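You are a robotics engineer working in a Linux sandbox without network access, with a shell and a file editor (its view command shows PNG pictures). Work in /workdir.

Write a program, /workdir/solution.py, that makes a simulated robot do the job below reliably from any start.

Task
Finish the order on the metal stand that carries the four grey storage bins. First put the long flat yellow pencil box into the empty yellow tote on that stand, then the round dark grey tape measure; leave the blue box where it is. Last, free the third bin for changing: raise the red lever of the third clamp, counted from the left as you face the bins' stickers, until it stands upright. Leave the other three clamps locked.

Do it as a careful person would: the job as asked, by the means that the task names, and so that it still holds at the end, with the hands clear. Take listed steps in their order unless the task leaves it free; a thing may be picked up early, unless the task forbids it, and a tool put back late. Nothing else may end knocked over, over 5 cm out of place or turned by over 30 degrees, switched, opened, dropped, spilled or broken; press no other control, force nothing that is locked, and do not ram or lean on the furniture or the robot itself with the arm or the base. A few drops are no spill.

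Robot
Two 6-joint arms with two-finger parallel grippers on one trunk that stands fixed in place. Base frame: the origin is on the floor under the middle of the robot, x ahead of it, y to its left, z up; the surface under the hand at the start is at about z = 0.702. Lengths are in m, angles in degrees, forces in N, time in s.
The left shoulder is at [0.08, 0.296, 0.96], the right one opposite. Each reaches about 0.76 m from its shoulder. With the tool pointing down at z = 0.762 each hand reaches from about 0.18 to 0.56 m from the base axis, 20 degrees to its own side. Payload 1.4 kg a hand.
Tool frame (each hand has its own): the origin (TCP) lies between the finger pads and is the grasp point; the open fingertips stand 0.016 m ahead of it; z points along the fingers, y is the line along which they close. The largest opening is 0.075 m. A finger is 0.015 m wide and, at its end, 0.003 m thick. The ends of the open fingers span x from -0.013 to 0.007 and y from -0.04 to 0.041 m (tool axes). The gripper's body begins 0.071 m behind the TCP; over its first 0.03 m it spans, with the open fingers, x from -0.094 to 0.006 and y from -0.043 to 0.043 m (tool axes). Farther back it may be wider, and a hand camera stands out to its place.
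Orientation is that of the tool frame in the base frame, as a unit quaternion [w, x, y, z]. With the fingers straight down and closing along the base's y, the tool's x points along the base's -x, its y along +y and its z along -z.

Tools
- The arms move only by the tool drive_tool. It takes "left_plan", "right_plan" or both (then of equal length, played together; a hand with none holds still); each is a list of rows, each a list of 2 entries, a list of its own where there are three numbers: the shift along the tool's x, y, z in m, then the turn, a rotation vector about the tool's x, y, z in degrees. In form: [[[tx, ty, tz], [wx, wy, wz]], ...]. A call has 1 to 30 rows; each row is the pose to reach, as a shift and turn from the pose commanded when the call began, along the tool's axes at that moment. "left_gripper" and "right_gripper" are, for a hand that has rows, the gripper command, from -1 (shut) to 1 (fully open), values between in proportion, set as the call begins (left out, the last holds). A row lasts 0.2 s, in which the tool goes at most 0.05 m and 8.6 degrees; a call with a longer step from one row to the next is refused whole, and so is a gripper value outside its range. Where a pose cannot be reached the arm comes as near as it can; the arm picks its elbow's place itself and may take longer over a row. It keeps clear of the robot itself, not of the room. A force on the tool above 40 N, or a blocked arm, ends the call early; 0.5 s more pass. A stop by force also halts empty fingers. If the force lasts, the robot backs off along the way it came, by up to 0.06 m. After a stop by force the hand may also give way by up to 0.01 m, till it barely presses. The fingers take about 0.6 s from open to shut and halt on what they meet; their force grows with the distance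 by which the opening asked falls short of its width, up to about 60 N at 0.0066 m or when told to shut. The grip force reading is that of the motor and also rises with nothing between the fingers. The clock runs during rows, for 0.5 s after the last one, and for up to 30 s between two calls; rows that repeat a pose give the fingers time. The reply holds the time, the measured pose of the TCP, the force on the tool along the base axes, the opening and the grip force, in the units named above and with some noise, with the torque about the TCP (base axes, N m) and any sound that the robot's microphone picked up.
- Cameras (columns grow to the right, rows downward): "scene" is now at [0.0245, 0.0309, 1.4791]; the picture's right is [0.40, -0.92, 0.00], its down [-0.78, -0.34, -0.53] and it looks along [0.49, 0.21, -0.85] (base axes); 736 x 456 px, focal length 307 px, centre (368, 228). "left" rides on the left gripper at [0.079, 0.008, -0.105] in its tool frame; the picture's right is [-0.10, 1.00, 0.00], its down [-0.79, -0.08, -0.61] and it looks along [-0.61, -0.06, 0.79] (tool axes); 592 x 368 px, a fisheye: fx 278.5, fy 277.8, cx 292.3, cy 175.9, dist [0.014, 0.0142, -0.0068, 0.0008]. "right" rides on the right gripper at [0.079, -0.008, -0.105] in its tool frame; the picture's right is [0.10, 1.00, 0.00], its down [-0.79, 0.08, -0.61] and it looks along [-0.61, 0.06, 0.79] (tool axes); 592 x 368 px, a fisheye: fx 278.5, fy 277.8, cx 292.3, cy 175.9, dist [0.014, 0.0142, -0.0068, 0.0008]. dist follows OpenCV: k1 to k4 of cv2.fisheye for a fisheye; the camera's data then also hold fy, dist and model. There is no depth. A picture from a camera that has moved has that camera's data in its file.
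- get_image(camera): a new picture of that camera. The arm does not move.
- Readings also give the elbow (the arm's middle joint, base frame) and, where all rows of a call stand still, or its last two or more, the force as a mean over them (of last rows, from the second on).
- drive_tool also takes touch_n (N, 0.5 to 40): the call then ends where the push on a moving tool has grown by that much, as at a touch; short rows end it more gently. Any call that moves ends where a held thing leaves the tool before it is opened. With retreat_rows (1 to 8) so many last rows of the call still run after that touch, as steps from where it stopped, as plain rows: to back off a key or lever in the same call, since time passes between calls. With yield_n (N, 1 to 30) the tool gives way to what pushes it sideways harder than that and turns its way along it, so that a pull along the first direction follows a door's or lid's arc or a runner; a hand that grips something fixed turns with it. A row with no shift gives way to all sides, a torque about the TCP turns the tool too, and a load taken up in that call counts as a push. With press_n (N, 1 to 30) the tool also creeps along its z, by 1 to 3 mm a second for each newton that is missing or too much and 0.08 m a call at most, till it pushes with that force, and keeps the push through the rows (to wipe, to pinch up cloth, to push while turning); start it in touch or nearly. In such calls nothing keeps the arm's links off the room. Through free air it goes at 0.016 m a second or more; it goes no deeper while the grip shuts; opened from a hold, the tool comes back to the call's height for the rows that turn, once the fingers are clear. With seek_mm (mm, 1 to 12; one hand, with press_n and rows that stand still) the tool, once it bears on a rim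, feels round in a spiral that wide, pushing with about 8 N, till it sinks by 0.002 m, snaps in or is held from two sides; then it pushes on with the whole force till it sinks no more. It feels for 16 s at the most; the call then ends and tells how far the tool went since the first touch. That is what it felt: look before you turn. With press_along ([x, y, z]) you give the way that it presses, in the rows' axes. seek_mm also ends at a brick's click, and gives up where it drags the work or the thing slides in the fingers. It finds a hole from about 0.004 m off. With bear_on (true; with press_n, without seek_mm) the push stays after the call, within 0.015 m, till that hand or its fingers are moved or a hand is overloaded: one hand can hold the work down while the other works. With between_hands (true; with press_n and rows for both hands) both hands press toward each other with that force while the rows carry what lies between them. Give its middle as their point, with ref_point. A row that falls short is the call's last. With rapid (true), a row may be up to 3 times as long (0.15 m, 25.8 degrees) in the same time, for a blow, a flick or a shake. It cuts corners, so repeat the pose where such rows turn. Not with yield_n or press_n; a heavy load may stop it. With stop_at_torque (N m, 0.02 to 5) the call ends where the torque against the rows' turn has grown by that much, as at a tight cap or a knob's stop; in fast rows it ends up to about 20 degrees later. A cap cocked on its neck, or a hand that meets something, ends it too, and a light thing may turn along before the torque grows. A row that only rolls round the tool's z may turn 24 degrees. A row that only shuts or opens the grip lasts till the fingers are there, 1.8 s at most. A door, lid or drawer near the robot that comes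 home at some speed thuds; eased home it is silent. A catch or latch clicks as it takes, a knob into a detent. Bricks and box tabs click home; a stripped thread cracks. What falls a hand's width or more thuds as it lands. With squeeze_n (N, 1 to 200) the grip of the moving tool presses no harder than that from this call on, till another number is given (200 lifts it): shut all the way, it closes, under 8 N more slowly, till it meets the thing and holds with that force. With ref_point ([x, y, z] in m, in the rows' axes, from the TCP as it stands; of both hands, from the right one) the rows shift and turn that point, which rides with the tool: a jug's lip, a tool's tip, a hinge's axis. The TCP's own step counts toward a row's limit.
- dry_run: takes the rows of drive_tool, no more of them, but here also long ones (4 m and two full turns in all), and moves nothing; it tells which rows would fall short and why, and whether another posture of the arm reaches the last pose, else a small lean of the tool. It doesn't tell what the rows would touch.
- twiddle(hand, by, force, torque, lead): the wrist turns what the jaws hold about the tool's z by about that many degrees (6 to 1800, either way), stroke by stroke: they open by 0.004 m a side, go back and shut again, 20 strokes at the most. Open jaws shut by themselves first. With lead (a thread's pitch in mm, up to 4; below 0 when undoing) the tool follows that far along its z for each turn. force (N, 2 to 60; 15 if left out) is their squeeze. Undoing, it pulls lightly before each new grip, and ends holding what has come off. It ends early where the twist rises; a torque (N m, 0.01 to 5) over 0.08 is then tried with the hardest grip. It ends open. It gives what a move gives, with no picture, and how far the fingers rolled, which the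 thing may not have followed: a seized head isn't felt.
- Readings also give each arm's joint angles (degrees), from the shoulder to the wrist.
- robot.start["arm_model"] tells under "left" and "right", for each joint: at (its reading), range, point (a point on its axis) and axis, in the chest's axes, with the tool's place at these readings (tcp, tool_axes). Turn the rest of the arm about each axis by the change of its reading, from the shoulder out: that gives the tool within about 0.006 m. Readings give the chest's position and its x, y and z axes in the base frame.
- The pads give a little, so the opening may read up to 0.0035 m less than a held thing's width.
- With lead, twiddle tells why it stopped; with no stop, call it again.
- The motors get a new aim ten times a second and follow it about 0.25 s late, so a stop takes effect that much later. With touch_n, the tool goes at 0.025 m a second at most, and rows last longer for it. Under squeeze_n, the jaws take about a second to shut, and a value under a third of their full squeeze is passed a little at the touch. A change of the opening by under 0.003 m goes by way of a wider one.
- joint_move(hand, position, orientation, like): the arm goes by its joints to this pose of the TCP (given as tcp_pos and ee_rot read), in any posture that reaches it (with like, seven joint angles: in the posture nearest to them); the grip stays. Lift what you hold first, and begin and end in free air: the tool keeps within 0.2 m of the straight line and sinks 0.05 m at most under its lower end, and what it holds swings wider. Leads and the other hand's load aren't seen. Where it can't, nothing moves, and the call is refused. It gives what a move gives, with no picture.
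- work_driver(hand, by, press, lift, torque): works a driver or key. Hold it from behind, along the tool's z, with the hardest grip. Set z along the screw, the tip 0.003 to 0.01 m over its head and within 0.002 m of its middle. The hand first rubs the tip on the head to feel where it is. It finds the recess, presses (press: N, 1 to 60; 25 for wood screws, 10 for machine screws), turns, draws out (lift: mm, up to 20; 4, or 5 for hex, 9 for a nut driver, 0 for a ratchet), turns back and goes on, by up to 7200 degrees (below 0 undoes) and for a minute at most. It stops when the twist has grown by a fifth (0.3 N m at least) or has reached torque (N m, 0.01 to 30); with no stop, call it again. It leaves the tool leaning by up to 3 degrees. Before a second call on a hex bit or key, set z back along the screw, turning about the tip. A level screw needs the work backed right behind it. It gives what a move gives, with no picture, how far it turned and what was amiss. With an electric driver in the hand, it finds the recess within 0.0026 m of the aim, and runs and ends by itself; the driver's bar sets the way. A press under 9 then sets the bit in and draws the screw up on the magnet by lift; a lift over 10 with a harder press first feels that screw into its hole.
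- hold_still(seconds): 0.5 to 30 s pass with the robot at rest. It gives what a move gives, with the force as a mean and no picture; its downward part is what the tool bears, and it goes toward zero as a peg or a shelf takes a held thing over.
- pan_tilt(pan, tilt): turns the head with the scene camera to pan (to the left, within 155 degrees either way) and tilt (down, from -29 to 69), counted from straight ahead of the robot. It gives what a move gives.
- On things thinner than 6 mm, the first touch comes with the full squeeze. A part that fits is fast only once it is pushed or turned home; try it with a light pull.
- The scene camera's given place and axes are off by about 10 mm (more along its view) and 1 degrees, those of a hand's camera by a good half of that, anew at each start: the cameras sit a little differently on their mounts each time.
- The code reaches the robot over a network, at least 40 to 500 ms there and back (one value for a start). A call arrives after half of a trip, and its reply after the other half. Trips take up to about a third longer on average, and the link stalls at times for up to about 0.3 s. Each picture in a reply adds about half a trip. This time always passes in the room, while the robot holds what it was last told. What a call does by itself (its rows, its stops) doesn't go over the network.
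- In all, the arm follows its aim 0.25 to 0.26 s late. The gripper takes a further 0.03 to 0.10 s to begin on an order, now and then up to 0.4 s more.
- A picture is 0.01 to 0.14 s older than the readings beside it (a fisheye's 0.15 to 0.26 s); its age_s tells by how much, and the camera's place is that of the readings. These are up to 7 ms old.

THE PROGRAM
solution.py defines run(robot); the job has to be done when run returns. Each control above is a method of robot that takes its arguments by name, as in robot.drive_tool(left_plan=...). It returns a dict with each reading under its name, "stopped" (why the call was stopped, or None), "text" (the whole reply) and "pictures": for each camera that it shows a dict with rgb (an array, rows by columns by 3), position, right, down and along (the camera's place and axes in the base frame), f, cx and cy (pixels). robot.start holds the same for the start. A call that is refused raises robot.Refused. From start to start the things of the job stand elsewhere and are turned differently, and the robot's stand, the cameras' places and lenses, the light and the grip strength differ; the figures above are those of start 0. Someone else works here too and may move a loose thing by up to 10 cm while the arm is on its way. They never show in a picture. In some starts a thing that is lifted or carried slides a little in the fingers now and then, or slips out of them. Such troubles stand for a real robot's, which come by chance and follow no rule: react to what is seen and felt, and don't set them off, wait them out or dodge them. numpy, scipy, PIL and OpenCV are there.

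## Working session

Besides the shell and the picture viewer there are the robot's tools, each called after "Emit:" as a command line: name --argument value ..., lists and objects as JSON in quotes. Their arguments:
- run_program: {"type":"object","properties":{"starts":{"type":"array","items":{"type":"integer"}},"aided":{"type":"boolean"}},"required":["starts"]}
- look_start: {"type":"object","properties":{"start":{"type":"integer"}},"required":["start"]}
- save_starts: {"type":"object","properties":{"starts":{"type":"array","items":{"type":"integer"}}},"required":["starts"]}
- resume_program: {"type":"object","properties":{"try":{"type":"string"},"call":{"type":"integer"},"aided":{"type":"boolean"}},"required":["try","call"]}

Start 0 reads:
time_s: 0.0
left_tcp_pos: [0.4844, 0.1983, 0.8879]
left_ee_rot: [0.003, 0.001, 1.0, -0.002]
left_ft_force: [0.2, 0.1, 0.2]
left_moment: [0.0, -0.02, 0.0]
left_finger_gap: 0.0753
left_grip_force: 0.0
left_joint angles: [12.2, 51.2, 0.0, 51.8, 76.6, 89.8, 12.1]
left_elbow: [0.2814, 0.2504, 1.1293]
right_tcp_pos: [0.3975, -0.3028, 0.8844]
right_ee_rot: [0.001, 0.0, 1.0, -0.004]
right_ft_force: [0.0, -0.2, 0.2]
right_moment: [0.01, 0.01, 0.01]
right_finger_gap: 0.0751
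right_grip_force: 0.0
right_joint angles: [-0.2, 26.8, 0.0, 93.3, 59.9, 90.5, -0.3]
right_elbow: [0.1988, -0.3002, 1.1986]
chest position: [0.0001, -0.0, 0.9599]
chest axes: [[1.0, 0.0, 0.0], [0.0, 1.0, 0.0], [0.0, 0.0, 1.0]]
head pan, tilt: [23.6, 58.0]
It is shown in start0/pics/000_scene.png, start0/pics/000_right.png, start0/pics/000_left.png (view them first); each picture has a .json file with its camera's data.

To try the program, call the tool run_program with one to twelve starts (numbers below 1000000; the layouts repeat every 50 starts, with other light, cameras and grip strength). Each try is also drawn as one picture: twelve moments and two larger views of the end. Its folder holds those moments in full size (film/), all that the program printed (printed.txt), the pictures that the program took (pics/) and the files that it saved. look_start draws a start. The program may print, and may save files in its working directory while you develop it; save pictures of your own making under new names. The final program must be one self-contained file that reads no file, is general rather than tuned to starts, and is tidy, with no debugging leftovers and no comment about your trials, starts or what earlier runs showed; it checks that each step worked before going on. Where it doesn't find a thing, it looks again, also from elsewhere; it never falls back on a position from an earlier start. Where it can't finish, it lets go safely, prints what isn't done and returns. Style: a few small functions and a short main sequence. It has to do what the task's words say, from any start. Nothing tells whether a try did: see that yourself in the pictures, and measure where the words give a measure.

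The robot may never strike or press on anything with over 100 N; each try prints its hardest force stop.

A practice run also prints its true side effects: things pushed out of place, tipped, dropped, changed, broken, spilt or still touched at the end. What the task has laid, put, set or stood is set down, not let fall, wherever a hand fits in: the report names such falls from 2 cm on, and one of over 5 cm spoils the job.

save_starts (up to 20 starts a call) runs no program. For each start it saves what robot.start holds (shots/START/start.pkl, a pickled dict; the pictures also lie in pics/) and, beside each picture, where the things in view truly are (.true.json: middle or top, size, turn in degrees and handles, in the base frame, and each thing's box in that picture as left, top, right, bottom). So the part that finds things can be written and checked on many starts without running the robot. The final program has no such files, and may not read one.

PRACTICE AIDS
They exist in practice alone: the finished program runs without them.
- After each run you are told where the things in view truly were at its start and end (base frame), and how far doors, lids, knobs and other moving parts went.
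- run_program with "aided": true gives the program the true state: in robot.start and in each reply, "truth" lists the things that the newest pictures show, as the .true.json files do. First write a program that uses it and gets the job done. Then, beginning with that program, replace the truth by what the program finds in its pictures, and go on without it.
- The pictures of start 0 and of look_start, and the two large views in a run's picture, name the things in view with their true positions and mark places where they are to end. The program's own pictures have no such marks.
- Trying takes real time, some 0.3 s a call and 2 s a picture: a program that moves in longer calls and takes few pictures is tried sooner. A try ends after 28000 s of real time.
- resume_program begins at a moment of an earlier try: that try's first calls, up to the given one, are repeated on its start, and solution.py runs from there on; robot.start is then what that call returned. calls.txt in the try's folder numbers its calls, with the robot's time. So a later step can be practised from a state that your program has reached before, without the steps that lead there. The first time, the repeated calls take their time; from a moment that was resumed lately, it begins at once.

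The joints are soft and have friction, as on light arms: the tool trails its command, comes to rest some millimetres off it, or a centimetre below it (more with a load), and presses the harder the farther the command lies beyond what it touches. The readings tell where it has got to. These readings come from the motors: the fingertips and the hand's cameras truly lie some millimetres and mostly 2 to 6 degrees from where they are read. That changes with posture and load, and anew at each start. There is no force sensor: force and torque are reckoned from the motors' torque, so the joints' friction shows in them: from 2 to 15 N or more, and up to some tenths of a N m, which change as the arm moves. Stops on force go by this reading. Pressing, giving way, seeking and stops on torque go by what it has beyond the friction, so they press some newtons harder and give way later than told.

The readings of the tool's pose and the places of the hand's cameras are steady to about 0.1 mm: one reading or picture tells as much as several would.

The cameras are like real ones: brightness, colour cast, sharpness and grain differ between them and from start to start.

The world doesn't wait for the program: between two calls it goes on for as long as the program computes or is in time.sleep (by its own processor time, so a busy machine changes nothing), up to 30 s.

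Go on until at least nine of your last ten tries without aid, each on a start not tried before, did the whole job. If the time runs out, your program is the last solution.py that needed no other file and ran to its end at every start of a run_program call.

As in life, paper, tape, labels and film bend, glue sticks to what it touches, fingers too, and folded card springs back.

```bash
cd /workdir; ls -laR . | head -50; cat start0/pics/*.json; nproc; free -g
```

```text
.:
total 16
drwxr-xr-x  4 agent agent 4096 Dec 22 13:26 .
drwxr-xr-x 22 root  root  4096 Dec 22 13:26 ..
drwxr-xr-x  2 agent agent 4096 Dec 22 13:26 pics
drwxr-xr-x  3 agent agent 4096 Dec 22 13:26 start0

./pics:
total 8
drwxr-xr-x 2 agent agent 4096 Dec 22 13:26 .
drwxr-xr-x 4 agent agent 4096 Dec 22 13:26 ..

./start0:
total 12
drwxr-xr-x 3 agent agent 4096 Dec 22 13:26 .
drwxr-xr-x 4 agent agent 4096 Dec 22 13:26 ..
drwxr-xr-x 2 agent agent 4096 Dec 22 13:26 pics

./start0/pics:
total 1004
drwxr-xr-x 2 agent agent   4096 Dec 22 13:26 .
drwxr-xr-x 3 agent agent   4096 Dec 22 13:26 ..
-rw-r--r-- 1 agent agent    272 Jan  1  1970 000_left.json
-rw-r--r-- 1 agent agent 243953 Jan  1  1970 000_left.png
-rw-r--r-- 1 agent agent    273 Jan  1  1970 000_right.json
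-rw-r--r-- 1 agent agent 276484 Jan  1  1970 000_right.png
-rw-r--r-- 1 agent agent    198 Jan  1  1970 000_scene.json
-rw-r--r-- 1 agent agent 480915 Jan  1  1970 000_scene.png
{"position": [0.4048, 0.2063, 0.9925], "right": [0.1012, 0.9949, -0.0035], "down": [0.784, -0.0775, 0.616], "along": [0.6126, -0.065, -0.7877], "f": 278.5, "cx": 292.3, "cy": 175.9, "fy": 277.8, "dist": [0.014, 0.0142, -0.0068, 0.0008], "model": "fisheye", "age_s": 0.183}{"position": [0.318, -0.3094, 0.9892], "right": [-0.0967, 0.9952, -0.0081], "down": [0.7865, 0.0814, 0.6121], "along": [0.6099, 0.053, -0.7907], "f": 278.5, "cx": 292.3, "cy": 175.9, "fy": 277.8, "dist": [0.014, 0.0142, -0.0068, 0.0008], "model": "fisheye", "age_s": 0.207}{"position": [0.0245, 0.0309, 1.4791], "right": [0.4007, -0.9162, 0.0], "down": [-0.7769, -0.3397, -0.5301], "along": [0.4857, 0.2124, -0.8479], "f": 306.6, "cx": 368.0, "cy": 228.0, "age_s": 0.045}2
               total        used        free      shared  buff/cache   available
Mem:               3           0           3           0           0           3
Swap:              0           0           0
```

View /workdir/start0/pics/000_scene.png

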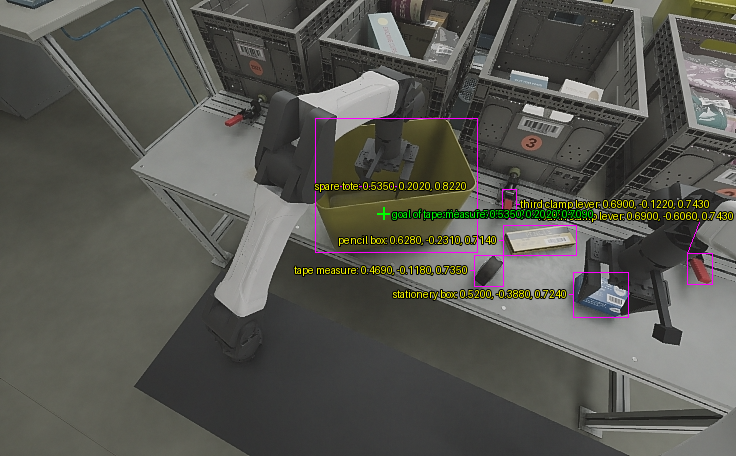

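View /workdir/start0/pics/000_left.png

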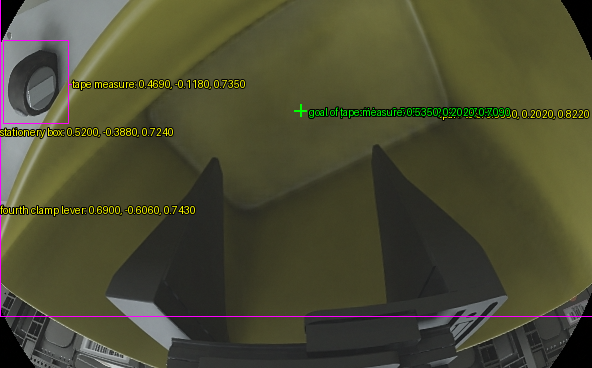

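View /workdir/start0/pics/000_right.png

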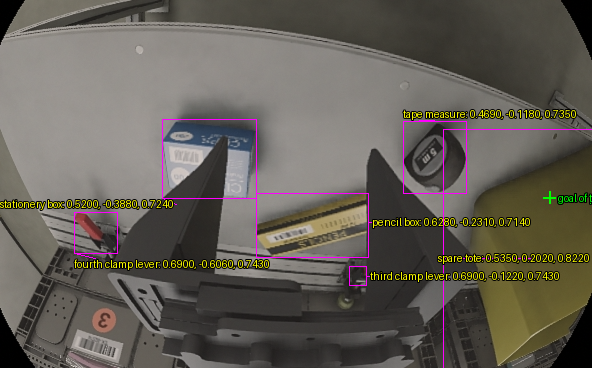

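Emit:
save_starts --starts '[0,1,2,3,4,5,6,7,8,9,10,11,12,13,14,15,16,17,18,19]'

```text
shots/0: start.pkl, pics/000_scene.true.json, pics/000_right.true.json, pics/000_left.true.json
shots/1: start.pkl, pics/000_scene.true.json, pics/000_right.true.json, pics/000_left.true.json
shots/2: start.pkl, pics/000_scene.true.json, pics/000_right.true.json, pics/000_left.true.json
shots/3: start.pkl, pics/000_scene.true.json, pics/000_right.true.json, pics/000_left.true.json
shots/4: start.pkl, pics/000_scene.true.json, pics/000_right.true.json, pics/000_left.true.json
shots/5: start.pkl, pics/000_scene.true.json, pics/000_right.true.json, pics/000_left.true.json
shots/6: start.pkl, pics/000_scene.true.json, pics/000_right.true.json, pics/000_left.true.json
shots/7: start.pkl, pics/000_scene.true.json, pics/000_right.true.json, pics/000_left.true.json
shots/8: start.pkl, pics/000_scene.true.json, pics/000_right.true.json, pics/000_left.true.json
shots/9: start.pkl, pics/000_scene.true.json, pics/000_right.true.json, pics/000_left.true.json
shots/10: start.pkl, pics/000_scene.true.json, pics/000_right.true.json, pics/000_left.true.json
shots/11: start.pkl, pics/000_scene.true.json, pics/000_right.true.json, pics/000_left.true.json
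shots/12: start.pkl, pics/000_scene.true.json, pics/000_right.true.json, pics/000_left.true.json
shots/13: start.pkl, pics/000_scene.true.json, pics/000_right.true.json, pics/000_left.true.json
shots/14: start.pkl, pics/000_scene.true.json, pics/000_right.true.json, pics/000_left.true.json
shots/15: start.pkl, pics/000_scene.true.json, pics/000_right.true.json, pics/000_left.true.json
shots/16: start.pkl, pics/000_scene.true.json, pics/000_right.true.json, pics/000_left.true.json
shots/17: start.pkl, pics/000_scene.true.json, pics/000_right.true.json, pics/000_left.true.json
shots/18: start.pkl, pics/000_scene.true.json, pics/000_right.true.json, pics/000_left.true.json
shots/19: start.pkl, pics/000_scene.true.json, pics/000_right.true.json, pics/000_left.true.json
```

Emit:
look_start --start 1

```text
time_s: 0.0
left_tcp_pos: [0.3954, 0.2987, 0.8861]
left_ee_rot: [-0.003, -0.001, 1.0, 0.002]
left_ft_force: [0.2, -0.4, 0.1]
left_moment: [-0.03, -0.02, -0.02]
left_finger_gap: 0.0751
left_grip_force: 0.1
left_joint angles: [0.3, 26.6, 0.0, 93.2, 60.5, 90.2, 0.3]
left_elbow: [0.2001, 0.3004, 1.1946]
right_tcp_pos: [0.3973, -0.302, 0.8842]
right_ee_rot: [0.0, -0.002, 1.0, -0.003]
right_ft_force: [-0.8, -0.5, 0.5]
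right_moment: [0.0, 0.01, 0.01]
right_finger_gap: 0.0751
right_grip_force: 0.0
right_joint angles: [-0.1, 26.8, 0.0, 93.3, 59.8, 90.3, -0.3]
right_elbow: [0.1991, -0.298, 1.1956]
chest position: [0.0001, -0.0003, 0.9599]
chest axes: [[1.0, 0.0, 0.0], [0.0, 1.0, 0.0], [0.0, 0.0, 1.0]]
head pan, tilt: [-0.7, 52.9]
pictures: runs/002_start1/pics/000_scene.png, runs/002_start1/pics/000_right.png, runs/002_start1/pics/000_left.png
```

```bash
cd /workdir; ls -R shots/0 runs; cat shots/0/pics/000_scene.true.json; echo; cat shots/0/pics/000_right.true.json; python3 -c "
import pickle
d=pickle.load(open('shots/0/start.pkl','rb'))
for k,v in d.items():
    if k=='pictures':
        for c,p in v.items(): print(c,{a:(b if a!='rgb' else b.shape) for a,b in p.items()})
    else: print(k,v)
"; python3 -c "
import cv2,scipy,numpy,sys;print(cv2.__version__,scipy.__version__,numpy.__version__,sys.version)"; pip list 2>/dev/null
```

```text
runs:
002_start1

runs/002_start1:
pics

runs/002_start1/pics:
000_left.json
000_left.png
000_right.json
000_right.png
000_scene.json
000_scene.png

shots/0:
pics
start.pkl

shots/0/pics:
000_left.json
000_left.png
000_left.true.json
000_right.json
000_right.png
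000_right.true.json
000_scene.json
000_scene.png
000_scene.true.json
{"time_s": 0.0, "things": [{"name": "pencil box", "centre": [0.628, -0.231, 0.714], "size": [0.18, 0.06, 0.025], "yaw": -58.0, "tilt": 0, "foot_top_z": [0.702, 0.727], "box": [503, 225, 576, 255]}, {"name": "spare tote", "centre": [0.535, 0.202, 0.822], "size": [0.25, 0.36, 0.24], "yaw": -147.0, "tilt": 0, "foot_top_z": [0.702, 0.942], "box": [315, 118, 477, 252]}, {"name": "tape measure", "centre": [0.469, -0.118, 0.735], "size": [0.072, 0.032, 0.067], "yaw": -21.0, "tilt": 1, "foot_top_z": [0.702, 0.769], "box": [474, 255, 503, 286]}, {"name": "third clamp lever", "centre": [0.69, -0.122, 0.743], "handles": [[0.665, -0.122, 0.749]], "moves": "turns", "axis": [0.0, 1.0, 0.0], "pivot": [0.75, -0.122, 0.73], "now": -0.0, "shut_open": [0.0, 100.0], "box": [502, 189, 516, 218]}, {"name": "stationery box", "centre": [0.52, -0.388, 0.724], "size": [0.1, 0.07, 0.045], "yaw": -90.0, "tilt": 0, "foot_top_z": [0.702, 0.747], "box": [573, 272, 628, 317]}, {"name": "fourth clamp lever", "centre": [0.69, -0.606, 0.743], "handles": [[0.665, -0.606, 0.749]], "moves": "turns", "axis": [0.0, 1.0, 0.0], "pivot": [0.75, -0.606, 0.73], "now": -0.0, "shut_open": [0.0, 100.0], "box": [687, 253, 712, 284]}]}
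{"time_s": 0.0, "things": [{"name": "pencil box", "centre": [0.628, -0.231, 0.714], "size": [0.18, 0.06, 0.025], "yaw": -58.0, "tilt": 0, "foot_top_z": [0.702, 0.727], "box": [256, 193, 368, 257]}, {"name": "spare tote", "centre": [0.535, 0.202, 0.822], "size": [0.25, 0.36, 0.24], "yaw": -147.0, "tilt": 0, "foot_top_z": [0.702, 0.942], "box": [443, 129, 617, 382]}, {"name": "tape measure", "centre": [0.469, -0.118, 0.735], "size": [0.072, 0.032, 0.067], "yaw": -21.0, "tilt": 1, "foot_top_z": [0.702, 0.769], "box": [403, 121, 466, 193]}, {"name": "third clamp lever", "centre": [0.69, -0.122, 0.743], "handles": [[0.665, -0.122, 0.749]], "moves": "turns", "axis": [0.0, 1.0, 0.0], "pivot": [0.75, -0.122, 0.73], "now": -0.0, "shut_open": [0.0, 100.0], "box": [349, 266, 366, 285]}, {"name": "stationery box", "centre": [0.52, -0.388, 0.724], "size": [0.1, 0.07, 0.045], "yaw": -90.0, "tilt": 0, "foot_top_z": [0.702, 0.747], "box": [162, 119, 256, 198]}, {"name": "fourth clamp lever", "centre": [0.69, -0.606, 0.743], "handles": [[0.665, -0.606, 0.749]], "moves": "turns", "axis": [0.0, 1.0, 0.0], "pivot": [0.75, -0.606, 0.73], "now": -0.0, "shut_open": [0.0, 100.0], "box": [74, 212, 117, 253]}]}stopped None
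text time_s: 0.0
left_tcp_pos: [0.4844, 0.1983, 0.8879]
left_ee_rot: [0.003, 0.001, 1.0, -0.002]
left_ft_force: [0.2, 0.1, 0.2]
left_moment: [0.0, -0.02, 0.0]
left_finger_gap: 0.0753
left_grip_force: 0.0
left_joint angles: [12.2, 51.2, 0.0, 51.8, 76.6, 89.8, 12.1]
left_elbow: [0.2814, 0.2504, 1.1293]
right_tcp_pos: [0.3975, -0.3028, 0.8844]
right_ee_rot: [0.001, 0.0, 1.0, -0.004]
right_ft_force: [0.0, -0.2, 0.2]
right_moment: [0.01, 0.01, 0.01]
right_finger_gap: 0.0751
right_grip_force: 0.0
right_joint angles: [-0.2, 26.8, 0.0, 93.3, 59.9, 90.5, -0.3]
right_elbow: [0.1988, -0.3002, 1.1986]
chest position: [0.0001, -0.0, 0.9599]
chest axes: [[1.0, 0.0, 0.0], [0.0, 1.0, 0.0], [0.0, 0.0, 1.0]]
head pan, tilt: [23.6, 58.0]
time_s 0.0
left_tcp_pos [0.4844, 0.1983, 0.8879]
left_ee_rot [0.003, 0.001, 1.0, -0.002]
left_ft_force [0.2, 0.1, 0.2]
left_moment [0.0, -0.02, 0.0]
left_finger_gap 0.0753
left_grip_force 0.0
left_joint angles [12.2, 51.2, 0.0, 51.8, 76.6, 89.8, 12.1]
left_elbow [0.2814, 0.2504, 1.1293]
right_tcp_pos [0.3975, -0.3028, 0.8844]
right_ee_rot [0.001, 0.0, 1.0, -0.004]
right_ft_force [0.0, -0.2, 0.2]
right_moment [0.01, 0.01, 0.01]
right_finger_gap 0.0751
right_grip_force 0.0
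right_joint angles [-0.2, 26.8, 0.0, 93.3, 59.9, 90.5, -0.3]
right_elbow [0.1988, -0.3002, 1.1986]
chest position [0.0001, -0.0, 0.9599]
chest axes [[1.0, 0.0, 0.0], [0.0, 1.0, 0.0], [0.0, 0.0, 1.0]]
head pan, tilt [23.6, 58.0]
scene {'position': array([0.0245, 0.0309, 1.4791]), 'right': array([ 0.4007, -0.9162,  0.    ]), 'down': array([-0.7769, -0.3397, -0.5301]), 'along': array([ 0.4857,  0.2124, -0.8479]), 'f': 306.6, 'cx': 368.0, 'cy': 228.0, 'age_s': 0.045, 'rgb': (456, 736, 3)}
right {'position': array([ 0.318 , -0.3094,  0.9892]), 'right': array([-0.0967,  0.9952, -0.0081]), 'down': array([0.7865, 0.0814, 0.6121]), 'along': array([ 0.6099,  0.053 , -0.7907]), 'f': 278.5, 'cx': 292.3, 'cy': 175.9, 'fy': 277.8, 'dist': array([ 0.014 ,  0.0142, -0.0068,  0.0008]), 'model': 'fisheye', 'age_s': 0.207, 'rgb': (368, 592, 3)}
left {'position': array([0.4048, 0.2063, 0.9925]), 'right': array([ 0.1012,  0.9949, -0.0035]), 'down': array([ 0.784 , -0.0775,  0.616 ]), 'along': array([ 0.6126, -0.065 , -0.7877]), 'f': 278.5, 'cx': 292.3, 'cy': 175.9, 'fy': 277.8, 'dist': array([ 0.014 ,  0.0142, -0.0068,  0.0008]), 'model': 'fisheye', 'age_s': 0.183, 'rgb': (368, 592, 3)}
arm_model {'left': {'at': [12.19, 51.23, 0.0, 51.82, 76.63, 89.82, 12.06], 'range': [[-148.0, 173.0], [-88.0, 118.0], [0.0, 0.0], [2.0, 175.0], [-88.0, 88.0], [2.0, 178.0], [-118.0, 118.0]], 'point': [[0.06, 0.3, -0.0409], [0.0795, 0.2958, 0.0], [0.0795, 0.2958, 0.0], [0.2807, 0.2523, 0.1653], [0.5273, 0.1991, 0.1684], [0.5663, 0.1907, 0.0947], [0.5279, 0.1989, 0.0592]], 'axis': [[0.0, 0.0, -1.0], [0.2111, 0.9775, 0.0], [0.0, 0.0, 0.0], [0.2111, 0.9775, 0.0], [0.2111, 0.9775, 0.0], [0.9775, -0.2111, 0.0056], [-0.0049, 0.0042, 1.0]], 'slides': [False, False, False, False, False, False, False], 'tcp': [0.4845,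 0.1984, -0.0721], 'tool_axes': [[-1.0, 0.0022, -0.0049], [0.0022, 1.0, -0.0042], [0.0049, -0.0042, -1.0]]}, 'right': {'at': [-0.23, 26.78, 0.0, 93.28, 59.87, 90.46, -0.27], 'range': [[-148.0, 173.0], [-88.0, 118.0], [0.0, 0.0], [2.0, 175.0], [-88.0, 88.0], [2.0, 178.0], [-118.0, 118.0]], 'point': [[0.06, -0.3, -0.0409], [0.08, -0.3001, 0.0], [0.08, -0.3001, 0.0], [0.199, -0.3005, 0.2357], [0.4411, -0.3015, 0.1649], [0.4806, -0.3017, 0.0909], [0.4412, -0.3018, 0.0556]], 'axis': [[0.0, 0.0, 1.0], [0.004, 1.0, 0.0], [0.0, 0.0, 0.0], [0.004, 1.0, 0.0], [0.004, 1.0, 0.0], [-1.0, 0.004, -0.0011], [0.0011, -0.008, -1.0]], 'slides': [False, False, False, False, False, False, False], 'tcp': [0.3973, -0.3029, -0.0755], 'tool_axes': [[-1.0, -0.0007, -0.0011], [-0.0007, 1.0, -0.008], [0.0011, -0.008, -1.0]]}}
4.12.0 1.16.1 2.3.5 3.13.15 (main, Aug  5 2026, 12:25:43) [GCC 15.3.0]
```

Emit:
save_starts --starts '[20,21,22,23,24,25,26,27,28,29]'

```text
shots/20: start.pkl, pics/000_scene.true.json, pics/000_right.true.json, pics/000_left.true.json
shots/21: start.pkl, pics/000_scene.true.json, pics/000_right.true.json, pics/000_left.true.json
shots/22: start.pkl, pics/000_scene.true.json, pics/000_right.true.json, pics/000_left.true.json
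shots/23: start.pkl, pics/000_scene.true.json, pics/000_right.true.json, pics/000_left.true.json
shots/24: start.pkl, pics/000_scene.true.json, pics/000_right.true.json, pics/000_left.true.json
shots/25: start.pkl, pics/000_scene.true.json, pics/000_right.true.json, pics/000_left.true.json
shots/26: start.pkl, pics/000_scene.true.json, pics/000_right.true.json, pics/000_left.true.json
shots/27: start.pkl, pics/000_scene.true.json, pics/000_right.true.json, pics/000_left.true.json
shots/28: start.pkl, pics/000_scene.true.json, pics/000_right.true.json, pics/000_left.true.json
shots/29: start.pkl, pics/000_scene.true.json, pics/000_right.true.json, pics/000_left.true.json
```

```bash
cd /workdir; mkdir -p dev; cat > dev/summ.py <<'E'
import json,pickle,glob,cv2,numpy as np
for s in range(30):
    d=pickle.load(open(f'shots/{s}/start.pkl','rb'))
    T={}
    for c in ['scene','left','right']:
        for t in json.load(open(f'shots/{s}/pics/000_{c}.true.json'))['things']: T[t['name']]=t
    print(s,d['left_tcp_pos'],d['right_tcp_pos'],d['head pan, tilt'],d['chest position'],d['pictures']['scene']['position'],d['pictures']['scene']['f'],d['pictures']['scene']['rgb'].shape)
    for n in sorted(T):
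        t=T[n]
        if 'pivot' in t: print('    ',n,t['centre'],t['handles'],t['pivot'],t['axis'],t['now'])
        else: print('    ',n,t['centre'],t['size'],t['yaw'],t['tilt'],t['foot_top_z'])
E
python3 dev/summ.py
cat > dev/mont.py <<'E'
import sys,cv2,numpy as np
out=sys.argv[1]; cols=int(sys.argv[2]); sc=float(sys.argv[3]); fs=sys.argv[4:]
ims=[]
for f in fs:
    im=cv2.imread(f); im=cv2.resize(im,None,fx=sc,fy=sc,interpolation=cv2.INTER_AREA if sc<1 else cv2.INTER_CUBIC)
    cv2.putText(im,f[-34:],(3,14),0,0.45,(0,255,0),1); ims.append(im)
h=max(i.shape[0] for i in ims); w=max(i.shape[1] for i in ims)
rows=(len(ims)+cols-1)//cols
M=np.zeros((rows*h,cols*w,3),np.uint8)
for k,i in enumerate(ims): M[k//cols*h:k//cols*h+i.shape[0],k%cols*w:k%cols*w+i.shape[1]]=i
cv2.imwrite(out,M)
E
python3 dev/mont.py dev/m1.png 3 0.9 $(for s in 1 2 3 4 5 6 7 8 9; do echo shots/$s/pics/000_scene.png; done)
python3 dev/mont.py dev/m2.png 3 0.9 $(for s in 10 11 12 13 14 15 16 17 18; do echo shots/$s/pics/000_scene.png; done)
```

```text
0 [0.4844, 0.1983, 0.8879] [0.3975, -0.3028, 0.8844] [23.6, 58.0] [0.0001, -0.0, 0.9599] [0.0245 0.0309 1.4791] 306.6 (456, 736, 3)
     fourth clamp lever [0.69, -0.606, 0.743] [[0.665, -0.606, 0.749]] [0.75, -0.606, 0.73] [0.0, 1.0, 0.0] -0.0
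     pencil box [0.628, -0.231, 0.714] [0.18, 0.06, 0.025] -58.0 0 [0.702, 0.727]
     spare tote [0.535, 0.202, 0.822] [0.25, 0.36, 0.24] -147.0 0 [0.702, 0.942]
     stationery box [0.52, -0.388, 0.724] [0.1, 0.07, 0.045] -90.0 0 [0.702, 0.747]
     tape measure [0.469, -0.118, 0.735] [0.072, 0.032, 0.067] -21.0 1 [0.702, 0.769]
     third clamp lever [0.69, -0.122, 0.743] [[0.665, -0.122, 0.749]] [0.75, -0.122, 0.73] [0.0, 1.0, 0.0] -0.0
1 [0.3954, 0.2987, 0.8861] [0.3973, -0.302, 0.8842] [-0.7, 52.9] [0.0001, -0.0003, 0.9599] [ 3.7300e-02 -1.1000e-03  1.4863e+00] 347.4 (456, 736, 3)
     fourth clamp lever [0.64, -0.506, 0.743] [[0.615, -0.506, 0.749]] [0.7, -0.506, 0.73] [0.0, 1.0, 0.0] -0.0
     pencil box [0.551, -0.14, 0.714] [0.18, 0.06, 0.025] -160.0 0 [0.702, 0.727]
     spare tote [0.543, 0.207, 0.822] [0.25, 0.36, 0.24] 100.0 0 [0.702, 0.942]
     stationery box [0.511, -0.32, 0.724] [0.1, 0.07, 0.045] -90.0 0 [0.702, 0.747]
     tape measure [0.396, -0.074, 0.735] [0.072, 0.032, 0.067] 113.0 1 [0.702, 0.769]
     third clamp lever [0.64, -0.022, 0.743] [[0.615, -0.022, 0.749]] [0.7, -0.022, 0.73] [0.0, 1.0, 0.0] -0.0
2 [0.3792, 0.4073, 0.8854] [0.2758, -0.5785, 0.8871] [5.8, 63.8] [-0.0001, -0.0001, 0.9601] [0.0225 0.0069 1.4717] 279.4 (456, 736, 3)
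     fourth clamp lever [0.69, -0.606, 0.743] [[0.665, -0.606, 0.749]] [0.75, -0.606, 0.73] [0.0, 1.0, 0.0] -0.0
     pencil box [0.615, -0.345, 0.714] [0.18, 0.06, 0.025] 162.0 0 [0.702, 0.727]
     second clamp lever [0.69, 0.354, 0.743] [[0.665, 0.354, 0.749]] [0.75, 0.354, 0.73] [0.0, 1.0, 0.0] -0.0
     spare tote [0.536, 0.115, 0.822] [0.25, 0.36, 0.24] 37.0 0 [0.702, 0.942]
     stationery box [0.52, -0.494, 0.724] [0.1, 0.07, 0.045] -90.0 0 [0.702, 0.747]
     tape measure [0.495, -0.181, 0.735] [0.072, 0.032, 0.067] 75.0 1 [0.702, 0.769]
     third clamp lever [0.69, -0.122, 0.743] [[0.665, -0.122, 0.749]] [0.75, -0.122, 0.73] [0.0, 1.0, 0.0] -0.0
3 [0.3771, 0.4113, 0.8865] [0.3973, -0.3027, 0.8843] [17.3, 58.0] [0.0001, -0.0001, 0.9599] [0.0275 0.023  1.4792] 314.9 (456, 736, 3)
     fourth clamp lever [0.59, -0.556, 0.743] [[0.565, -0.556, 0.749]] [0.65, -0.556, 0.73] [0.0, 1.0, 0.0] -0.0
     pencil box [0.431, -0.2, 0.714] [0.18, 0.06, 0.025] -5.0 0 [0.702, 0.727]
     second clamp lever [0.59, 0.404, 0.743] [[0.565, 0.404, 0.749]] [0.65, 0.404, 0.73] [0.0, 1.0, 0.0] -0.0Traceback (most recent call last):
  File "/workdir/dev/summ.py", line 11, in <module>
    else: print('    ',n,t['centre'],t['size'],t['yaw'],t['tilt'],t['foot_top_z'])
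                                     ~^^^^^^^^
KeyError: 'size'
```

View /workdir/dev/m1.png

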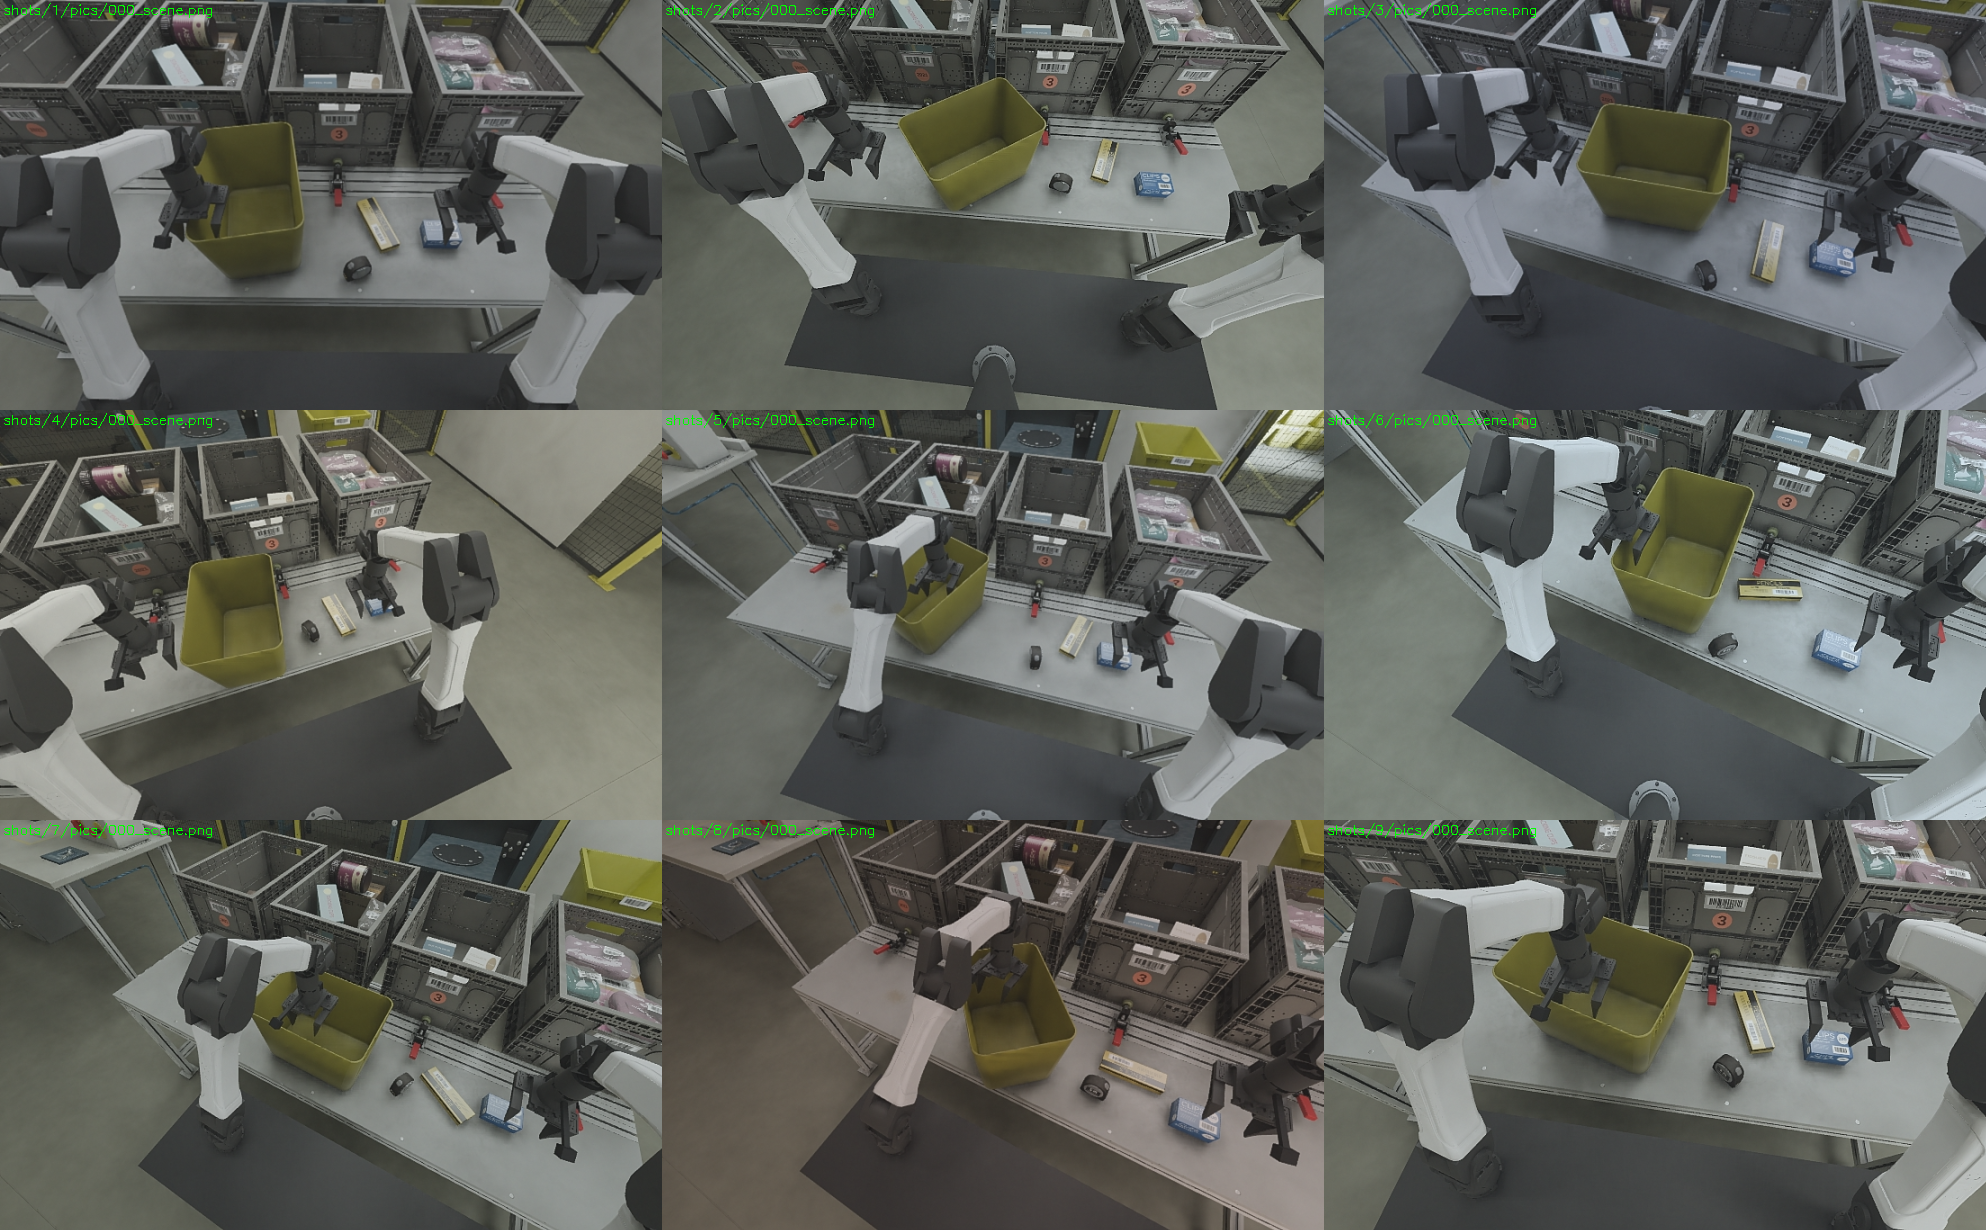

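```bash
cd /workdir; cat > dev/summ.py <<'E'
import json,pickle,glob,cv2,numpy as np
for s in range(30):
    d=pickle.load(open(f'shots/{s}/start.pkl','rb'))
    T={}
    for c in ['scene','left','right']:
        for t in json.load(open(f'shots/{s}/pics/000_{c}.true.json'))['things']: T[t['name']]=t
    o=f"{s} L{np.round(d['left_tcp_pos'],2)} R{np.round(d['right_tcp_pos'],2)} f{d['pictures']['scene']['f']:.0f} "
    for n,k in [('spare tote','T'),('pencil box','P'),('tape measure','M'),('stationery box','B')]:
        t=T.pop(n,None)
        if t: o+=f" {k}({t['centre'][0]},{t['centre'][1]},{t.get('yaw')})"
    t=T.pop('third clamp lever',None)
    if t:o+=f" piv{t['pivot']} {t['axis'][:2]}"
    print(o,[n for n in T if 'clamp' not in n])
print(open('shots/3/pics/000_scene.true.json').read())
E
python3 dev/summ.py
```

```text
0 L[0.48 0.2  0.89] R[ 0.4  -0.3   0.88] f307  T(0.535,0.202,-147.0) P(0.628,-0.231,-58.0) M(0.469,-0.118,-21.0) B(0.52,-0.388,-90.0) piv[0.75, -0.122, 0.73] [0.0, 1.0] []
1 L[0.4  0.3  0.89] R[ 0.4  -0.3   0.88] f347  T(0.543,0.207,100.0) P(0.551,-0.14,-160.0) M(0.396,-0.074,113.0) B(0.511,-0.32,-90.0) piv[0.7, -0.022, 0.73] [0.0, 1.0] []
2 L[0.38 0.41 0.89] R[ 0.28 -0.58  0.89] f279  T(0.536,0.115,37.0) P(0.615,-0.345,162.0) M(0.495,-0.181,75.0) B(0.52,-0.494,-90.0) piv[0.75, -0.122, 0.73] [0.0, 1.0] []
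3 L[0.38 0.41 0.89] R[ 0.4  -0.3   0.88] f315  T(0.522,0.158,5.0) P(0.431,-0.2,-5.0) M(0.304,-0.044,-144.0) B(0.453,-0.37,-90.0) piv[0.65, -0.072, 0.73] [0.0, 1.0] []
4 L[0.4  0.3  0.89] R[ 0.4  -0.3   0.88] f272  T(0.523,0.088,85.0) P(0.529,-0.245,-174.0) M(0.484,-0.12,-159.0) B(0.52,-0.418,-90.0) piv[0.75, -0.072, 0.73] [0.0, 1.0] []
5 L[0.5  0.3  0.89] R[ 0.39 -0.3   0.87] f274  T(0.542,0.342,67.0) P(0.568,-0.192,160.0) M(0.437,-0.052,-170.0) B(0.51,-0.32,-90.0) piv[0.7, -0.022, 0.73] [0.0, 1.0] []
6 L[0.4  0.3  0.89] R[ 0.4  -0.3   0.88] f337  T(0.51,0.178,93.0) P(0.585,-0.074,-67.0) M(0.354,-0.011,-44.0) B(0.47,-0.286,-90.0) piv[0.7, -0.022, 0.73] [0.0, 1.0] []
7 L[0.39 0.3  0.89] R[ 0.4  -0.3   0.88] f292  T(0.454,0.273,-2.0) P(0.487,-0.16,55.0) M(0.447,-0.024,153.0) B(0.502,-0.32,-90.0) piv[0.65, -0.022, 0.73] [0.0, 1.0] []
8 L[0.5  0.3  0.89] R[ 0.4  -0.3   0.88] f309  T(0.483,0.241,-51.0) P(0.545,-0.143,90.0) M(0.439,-0.058,-95.0) B(0.47,-0.313,-90.0) piv[0.7, -0.072, 0.73] [0.0, 1.0] []
9 L[0.39 0.22 0.89] R[ 0.4  -0.3   0.88] f365  T(0.476,0.196,-17.0) P(0.53,-0.188,-164.0) M(0.37,-0.126,-132.0) B(0.473,-0.37,-90.0) piv[0.65, -0.072, 0.73] [0.0, 1.0] []
10 L[0.31 0.3  0.88] R[ 0.4  -0.3   0.88] f313  T(0.562,0.13,-13.0) P(0.494,-0.314,23.0) M(0.447,-0.157,-14.0) B(0.47,-0.464,-90.0) piv[0.7, -0.072, 0.73] [0.0, 1.0] []
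11 L[0.29 0.38 0.89] R[ 0.4  -0.3   0.88] f305  T(0.551,0.175,54.0) P(0.557,-0.208,-96.0) M(0.447,-0.138,167.0) B(0.555,-0.37,-90.0) piv[0.7, -0.072, 0.73] [0.0, 1.0] []
12 L[0.31 0.3  0.88] R[ 0.4  -0.3   0.88] f288  T(0.533,0.21,163.0) P(0.549,-0.241,-156.0) M(0.469,-0.112,72.0) B(0.47,-0.37,-90.0) piv[0.75, -0.072, 0.73] [0.0, 1.0] []
13 L[0.5  0.3  0.89] R[ 0.4  -0.3   0.89] f325  T(0.527,0.299,57.0) P(0.524,-0.172,-162.0) M(0.394,-0.057,-70.0) B(0.47,-0.315,-90.0) piv[0.7, -0.072, 0.73] [0.0, 1.0] []
14 L[0.4  0.3  0.89] R[ 0.39 -0.3   0.89] f336  T(0.473,0.222,26.0) P(0.58,-0.236,-102.0) M(0.366,-0.082,-166.0) B(0.47,-0.404,-90.0) piv[0.7, -0.022, 0.73] [0.0, 1.0] []
15 L[0.39 0.22 0.89] R[ 0.4  -0.3   0.88] f292  T(0.514,0.226,-107.0) P(0.443,-0.25,-110.0) M(0.503,-0.08,-171.0) B(0.555,-0.37,-90.0) piv[0.7, -0.072, 0.73] [0.0, 1.0] []
16 L[0.31 0.3  0.89] R[ 0.4  -0.3   0.88] f292  T(0.627,0.17,-175.0) P(0.631,-0.158,-80.0) M(0.499,-0.264,125.0) B(0.52,-0.395,-90.0) piv[0.75, -0.022, 0.73] [0.0, 1.0] []
17 L[0.29 0.38 0.89] R[ 0.4  -0.3   0.88] f283  T(0.533,0.183,35.0) P(0.511,-0.154,-33.0) M(0.343,-0.134,-74.0) B(0.434,-0.42,-90.0) piv[0.7, -0.122, 0.73] [0.0, 1.0] []
18 L[0.3  0.3  0.89] R[ 0.4  -0.3   0.88] f378  T(0.53,0.176,157.0) P(0.474,-0.362,175.0) M(0.5,-0.246,-132.0) B(0.52,-0.473,-90.0) piv[0.75, -0.122, 0.73] [0.0, 1.0] []
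19 L[0.31 0.3  0.89] R[ 0.4  -0.3   0.87] f331  T(0.589,0.165,93.0) P(0.461,-0.089,-122.0) M(0.625,-0.027,138.0) B(0.52,-0.279,-90.0) piv[0.75, -0.072, 0.73] [0.0, 1.0] []
20 L[0.5  0.3  0.89] R[ 0.39 -0.3   0.89] f337  T(0.584,0.323,80.0) P(0.582,-0.12,86.0) M(0.38,0.057,-139.0) B(0.47,-0.246,-90.0) piv[0.7, -0.022, 0.73] [0.0, 1.0] []
21 L[0.31 0.3  0.88] R[ 0.4  -0.3   0.88] f281  T(0.62,0.143,-88.0) P(0.611,-0.2,-180.0) M(0.478,-0.103,111.0) B(0.603,-0.37,-90.0) piv[0.75, -0.072, 0.73] [0.0, 1.0] []
22 L[0.39 0.22 0.89] R[ 0.4  -0.3   0.88] f329  T(0.483,0.202,-148.0) P(0.543,-0.237,24.0) M(0.527,-0.065,146.0) B(0.549,-0.37,-90.0) piv[0.7, -0.072, 0.73] [0.0, 1.0] []
23 L[0.29 0.38 0.88] R[ 0.4  -0.3   0.88] f356  T(0.559,0.225,63.0) P(0.625,-0.276,112.0) M(0.422,-0.134,-122.0) B(0.52,-0.434,-90.0) piv[0.75, -0.072, 0.73] [0.0, 1.0] []
24 L[0.3  0.3  0.89] R[ 0.4  -0.3   0.88] f361  T(0.507,0.064,-20.0) P(0.478,-0.353,-8.0) M(0.54,-0.22,152.0) B(0.52,-0.468,-90.0) []
25 L[0.29 0.38 0.89] R[ 0.4  -0.3   0.88] f368  T(0.526,0.188,39.0) P(0.486,-0.336,-174.0) M(0.441,-0.166,119.0) B(0.47,-0.478,-90.0) piv[0.7, -0.122, 0.73] [0.0, 1.0] []
26 L[0.31 0.3  0.88] R[ 0.4  -0.3   0.88] f316  T(0.594,0.139,35.0) P(0.608,-0.222,156.0) M(0.466,-0.153,-64.0) B(0.52,-0.38,-90.0) piv[0.75, -0.122, 0.73] [0.0, 1.0] []
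27 L[0.5  0.3  0.86] R[ 0.4  -0.3   0.88] f315  T(0.514,0.206,-180.0) P(0.564,-0.139,-98.0) M(0.454,-0.074,19.0) B(0.52,-0.332,-90.0) piv[0.75, -0.072, 0.73] [0.0, 1.0] []
28 L[0.4  0.3  0.89] R[ 0.4  -0.3   0.88] f316  T(0.47,0.05,-98.0) P(0.498,-0.281,24.0) M(0.504,-0.166,-133.0) B(0.383,-0.42,-90.0) piv[0.65, -0.122, 0.73] [0.0, 1.0] []
29 L[0.4  0.3  0.89] R[ 0.4  -0.3   0.88] f292  T(0.487,0.222,35.0) P(0.323,-0.323,96.0) M(0.497,-0.23,74.0) B(0.42,-0.422,-90.0) piv[0.65, -0.072, 0.73] [0.0, 1.0] []
{"time_s": 0.0, "things": [{"name": "pencil box", "centre": [0.431, -0.2, 0.714], "size": [0.18, 0.06, 0.025], "yaw": -5.0, "tilt": 0, "foot_top_z": [0.702, 0.727], "box": [473, 244, 512, 316]}, {"name": "spare tote", "centre": [0.522, 0.158, 0.822], "size": [0.25, 0.36, 0.24], "yaw": 5.0, "tilt": 0, "foot_top_z": [0.702, 0.942], "box": [280, 115, 453, 257]}, {"name": "tape measure", "centre": [0.304, -0.044, 0.735], "size": [0.072, 0.032, 0.067], "yaw": -144.0, "tilt": 1, "foot_top_z": [0.702, 0.769], "box": [411, 288, 437, 324]}, {"name": "third clamp lever", "centre": [0.59, -0.072, 0.743], "handles": [[0.565, -0.072, 0.749]], "moves": "turns", "axis": [0.0, 1.0, 0.0], "pivot": [0.65, -0.072, 0.73], "now": -0.0, "shut_open": [0.0, 100.0], "box": [449, 193, 464, 225]}, {"name": "stationery box", "centre": [0.453, -0.37, 0.724], "size": [0.1, 0.07, 0.045], "yaw": -90.0, "tilt": 0, "foot_top_z": [0.702, 0.747], "box": [539, 266, 591, 308]}, {"name": "second clamp lever", "centre": [0.59, 0.404, 0.743], "handles": [[0.565, 0.404, 0.749]], "moves": "turns", "axis": [0.0, 1.0, 0.0], "pivot": [0.65, 0.404, 0.73], "now": -0.0, "shut_open": [0.0, 100.0]}, {"name": "fourth clamp lever", "centre": [0.59, -0.556, 0.743], "handles": [[0.565, -0.556, 0.749]], "moves": "turns", "axis":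 [0.0, 1.0, 0.0], "pivot": [0.65, -0.556, 0.73], "now": -0.0, "shut_open": [0.0, 100.0], "box": [627, 235, 655, 274]}, {"name": "second clamp plunger", "centre": [0.697, 0.404, 0.73], "moves": "slides", "axis": [-1.0, 0.0, 0.0], "now": 0.0004, "shut_open": [-0.001, 0.024]}, {"name": "third clamp plunger", "centre": [0.697, -0.072, 0.73], "moves": "slides", "axis": [-1.0, 0.0, 0.0], "now": 0.0004, "shut_open": [-0.001, 0.024], "box": [456, 176, 464, 195]}, {"name": "third clamp tip", "centre": [0.741, -0.072, 0.73], "moves": "slides", "axis": [-1.0, 0.0, 0.0], "now": 0.002, "shut_open": [0.0, 0.005], "box": [456, 170, 468, 180]}]}
```

```bash
cd /workdir; python3 dev/mont.py dev/m3.png 3 1.0 $(for s in 1 3 6 9 19 27; do echo shots/$s/pics/000_right.png; done); python3 -c "
import cv2
a=cv2.imread('shots/9/pics/000_scene.png')[100:320,380:680]
cv2.imwrite('dev/z.png',cv2.resize(a,None,fx=4,fy=4,interpolation=cv2.INTER_CUBIC))"
```

```text
(no output)
```

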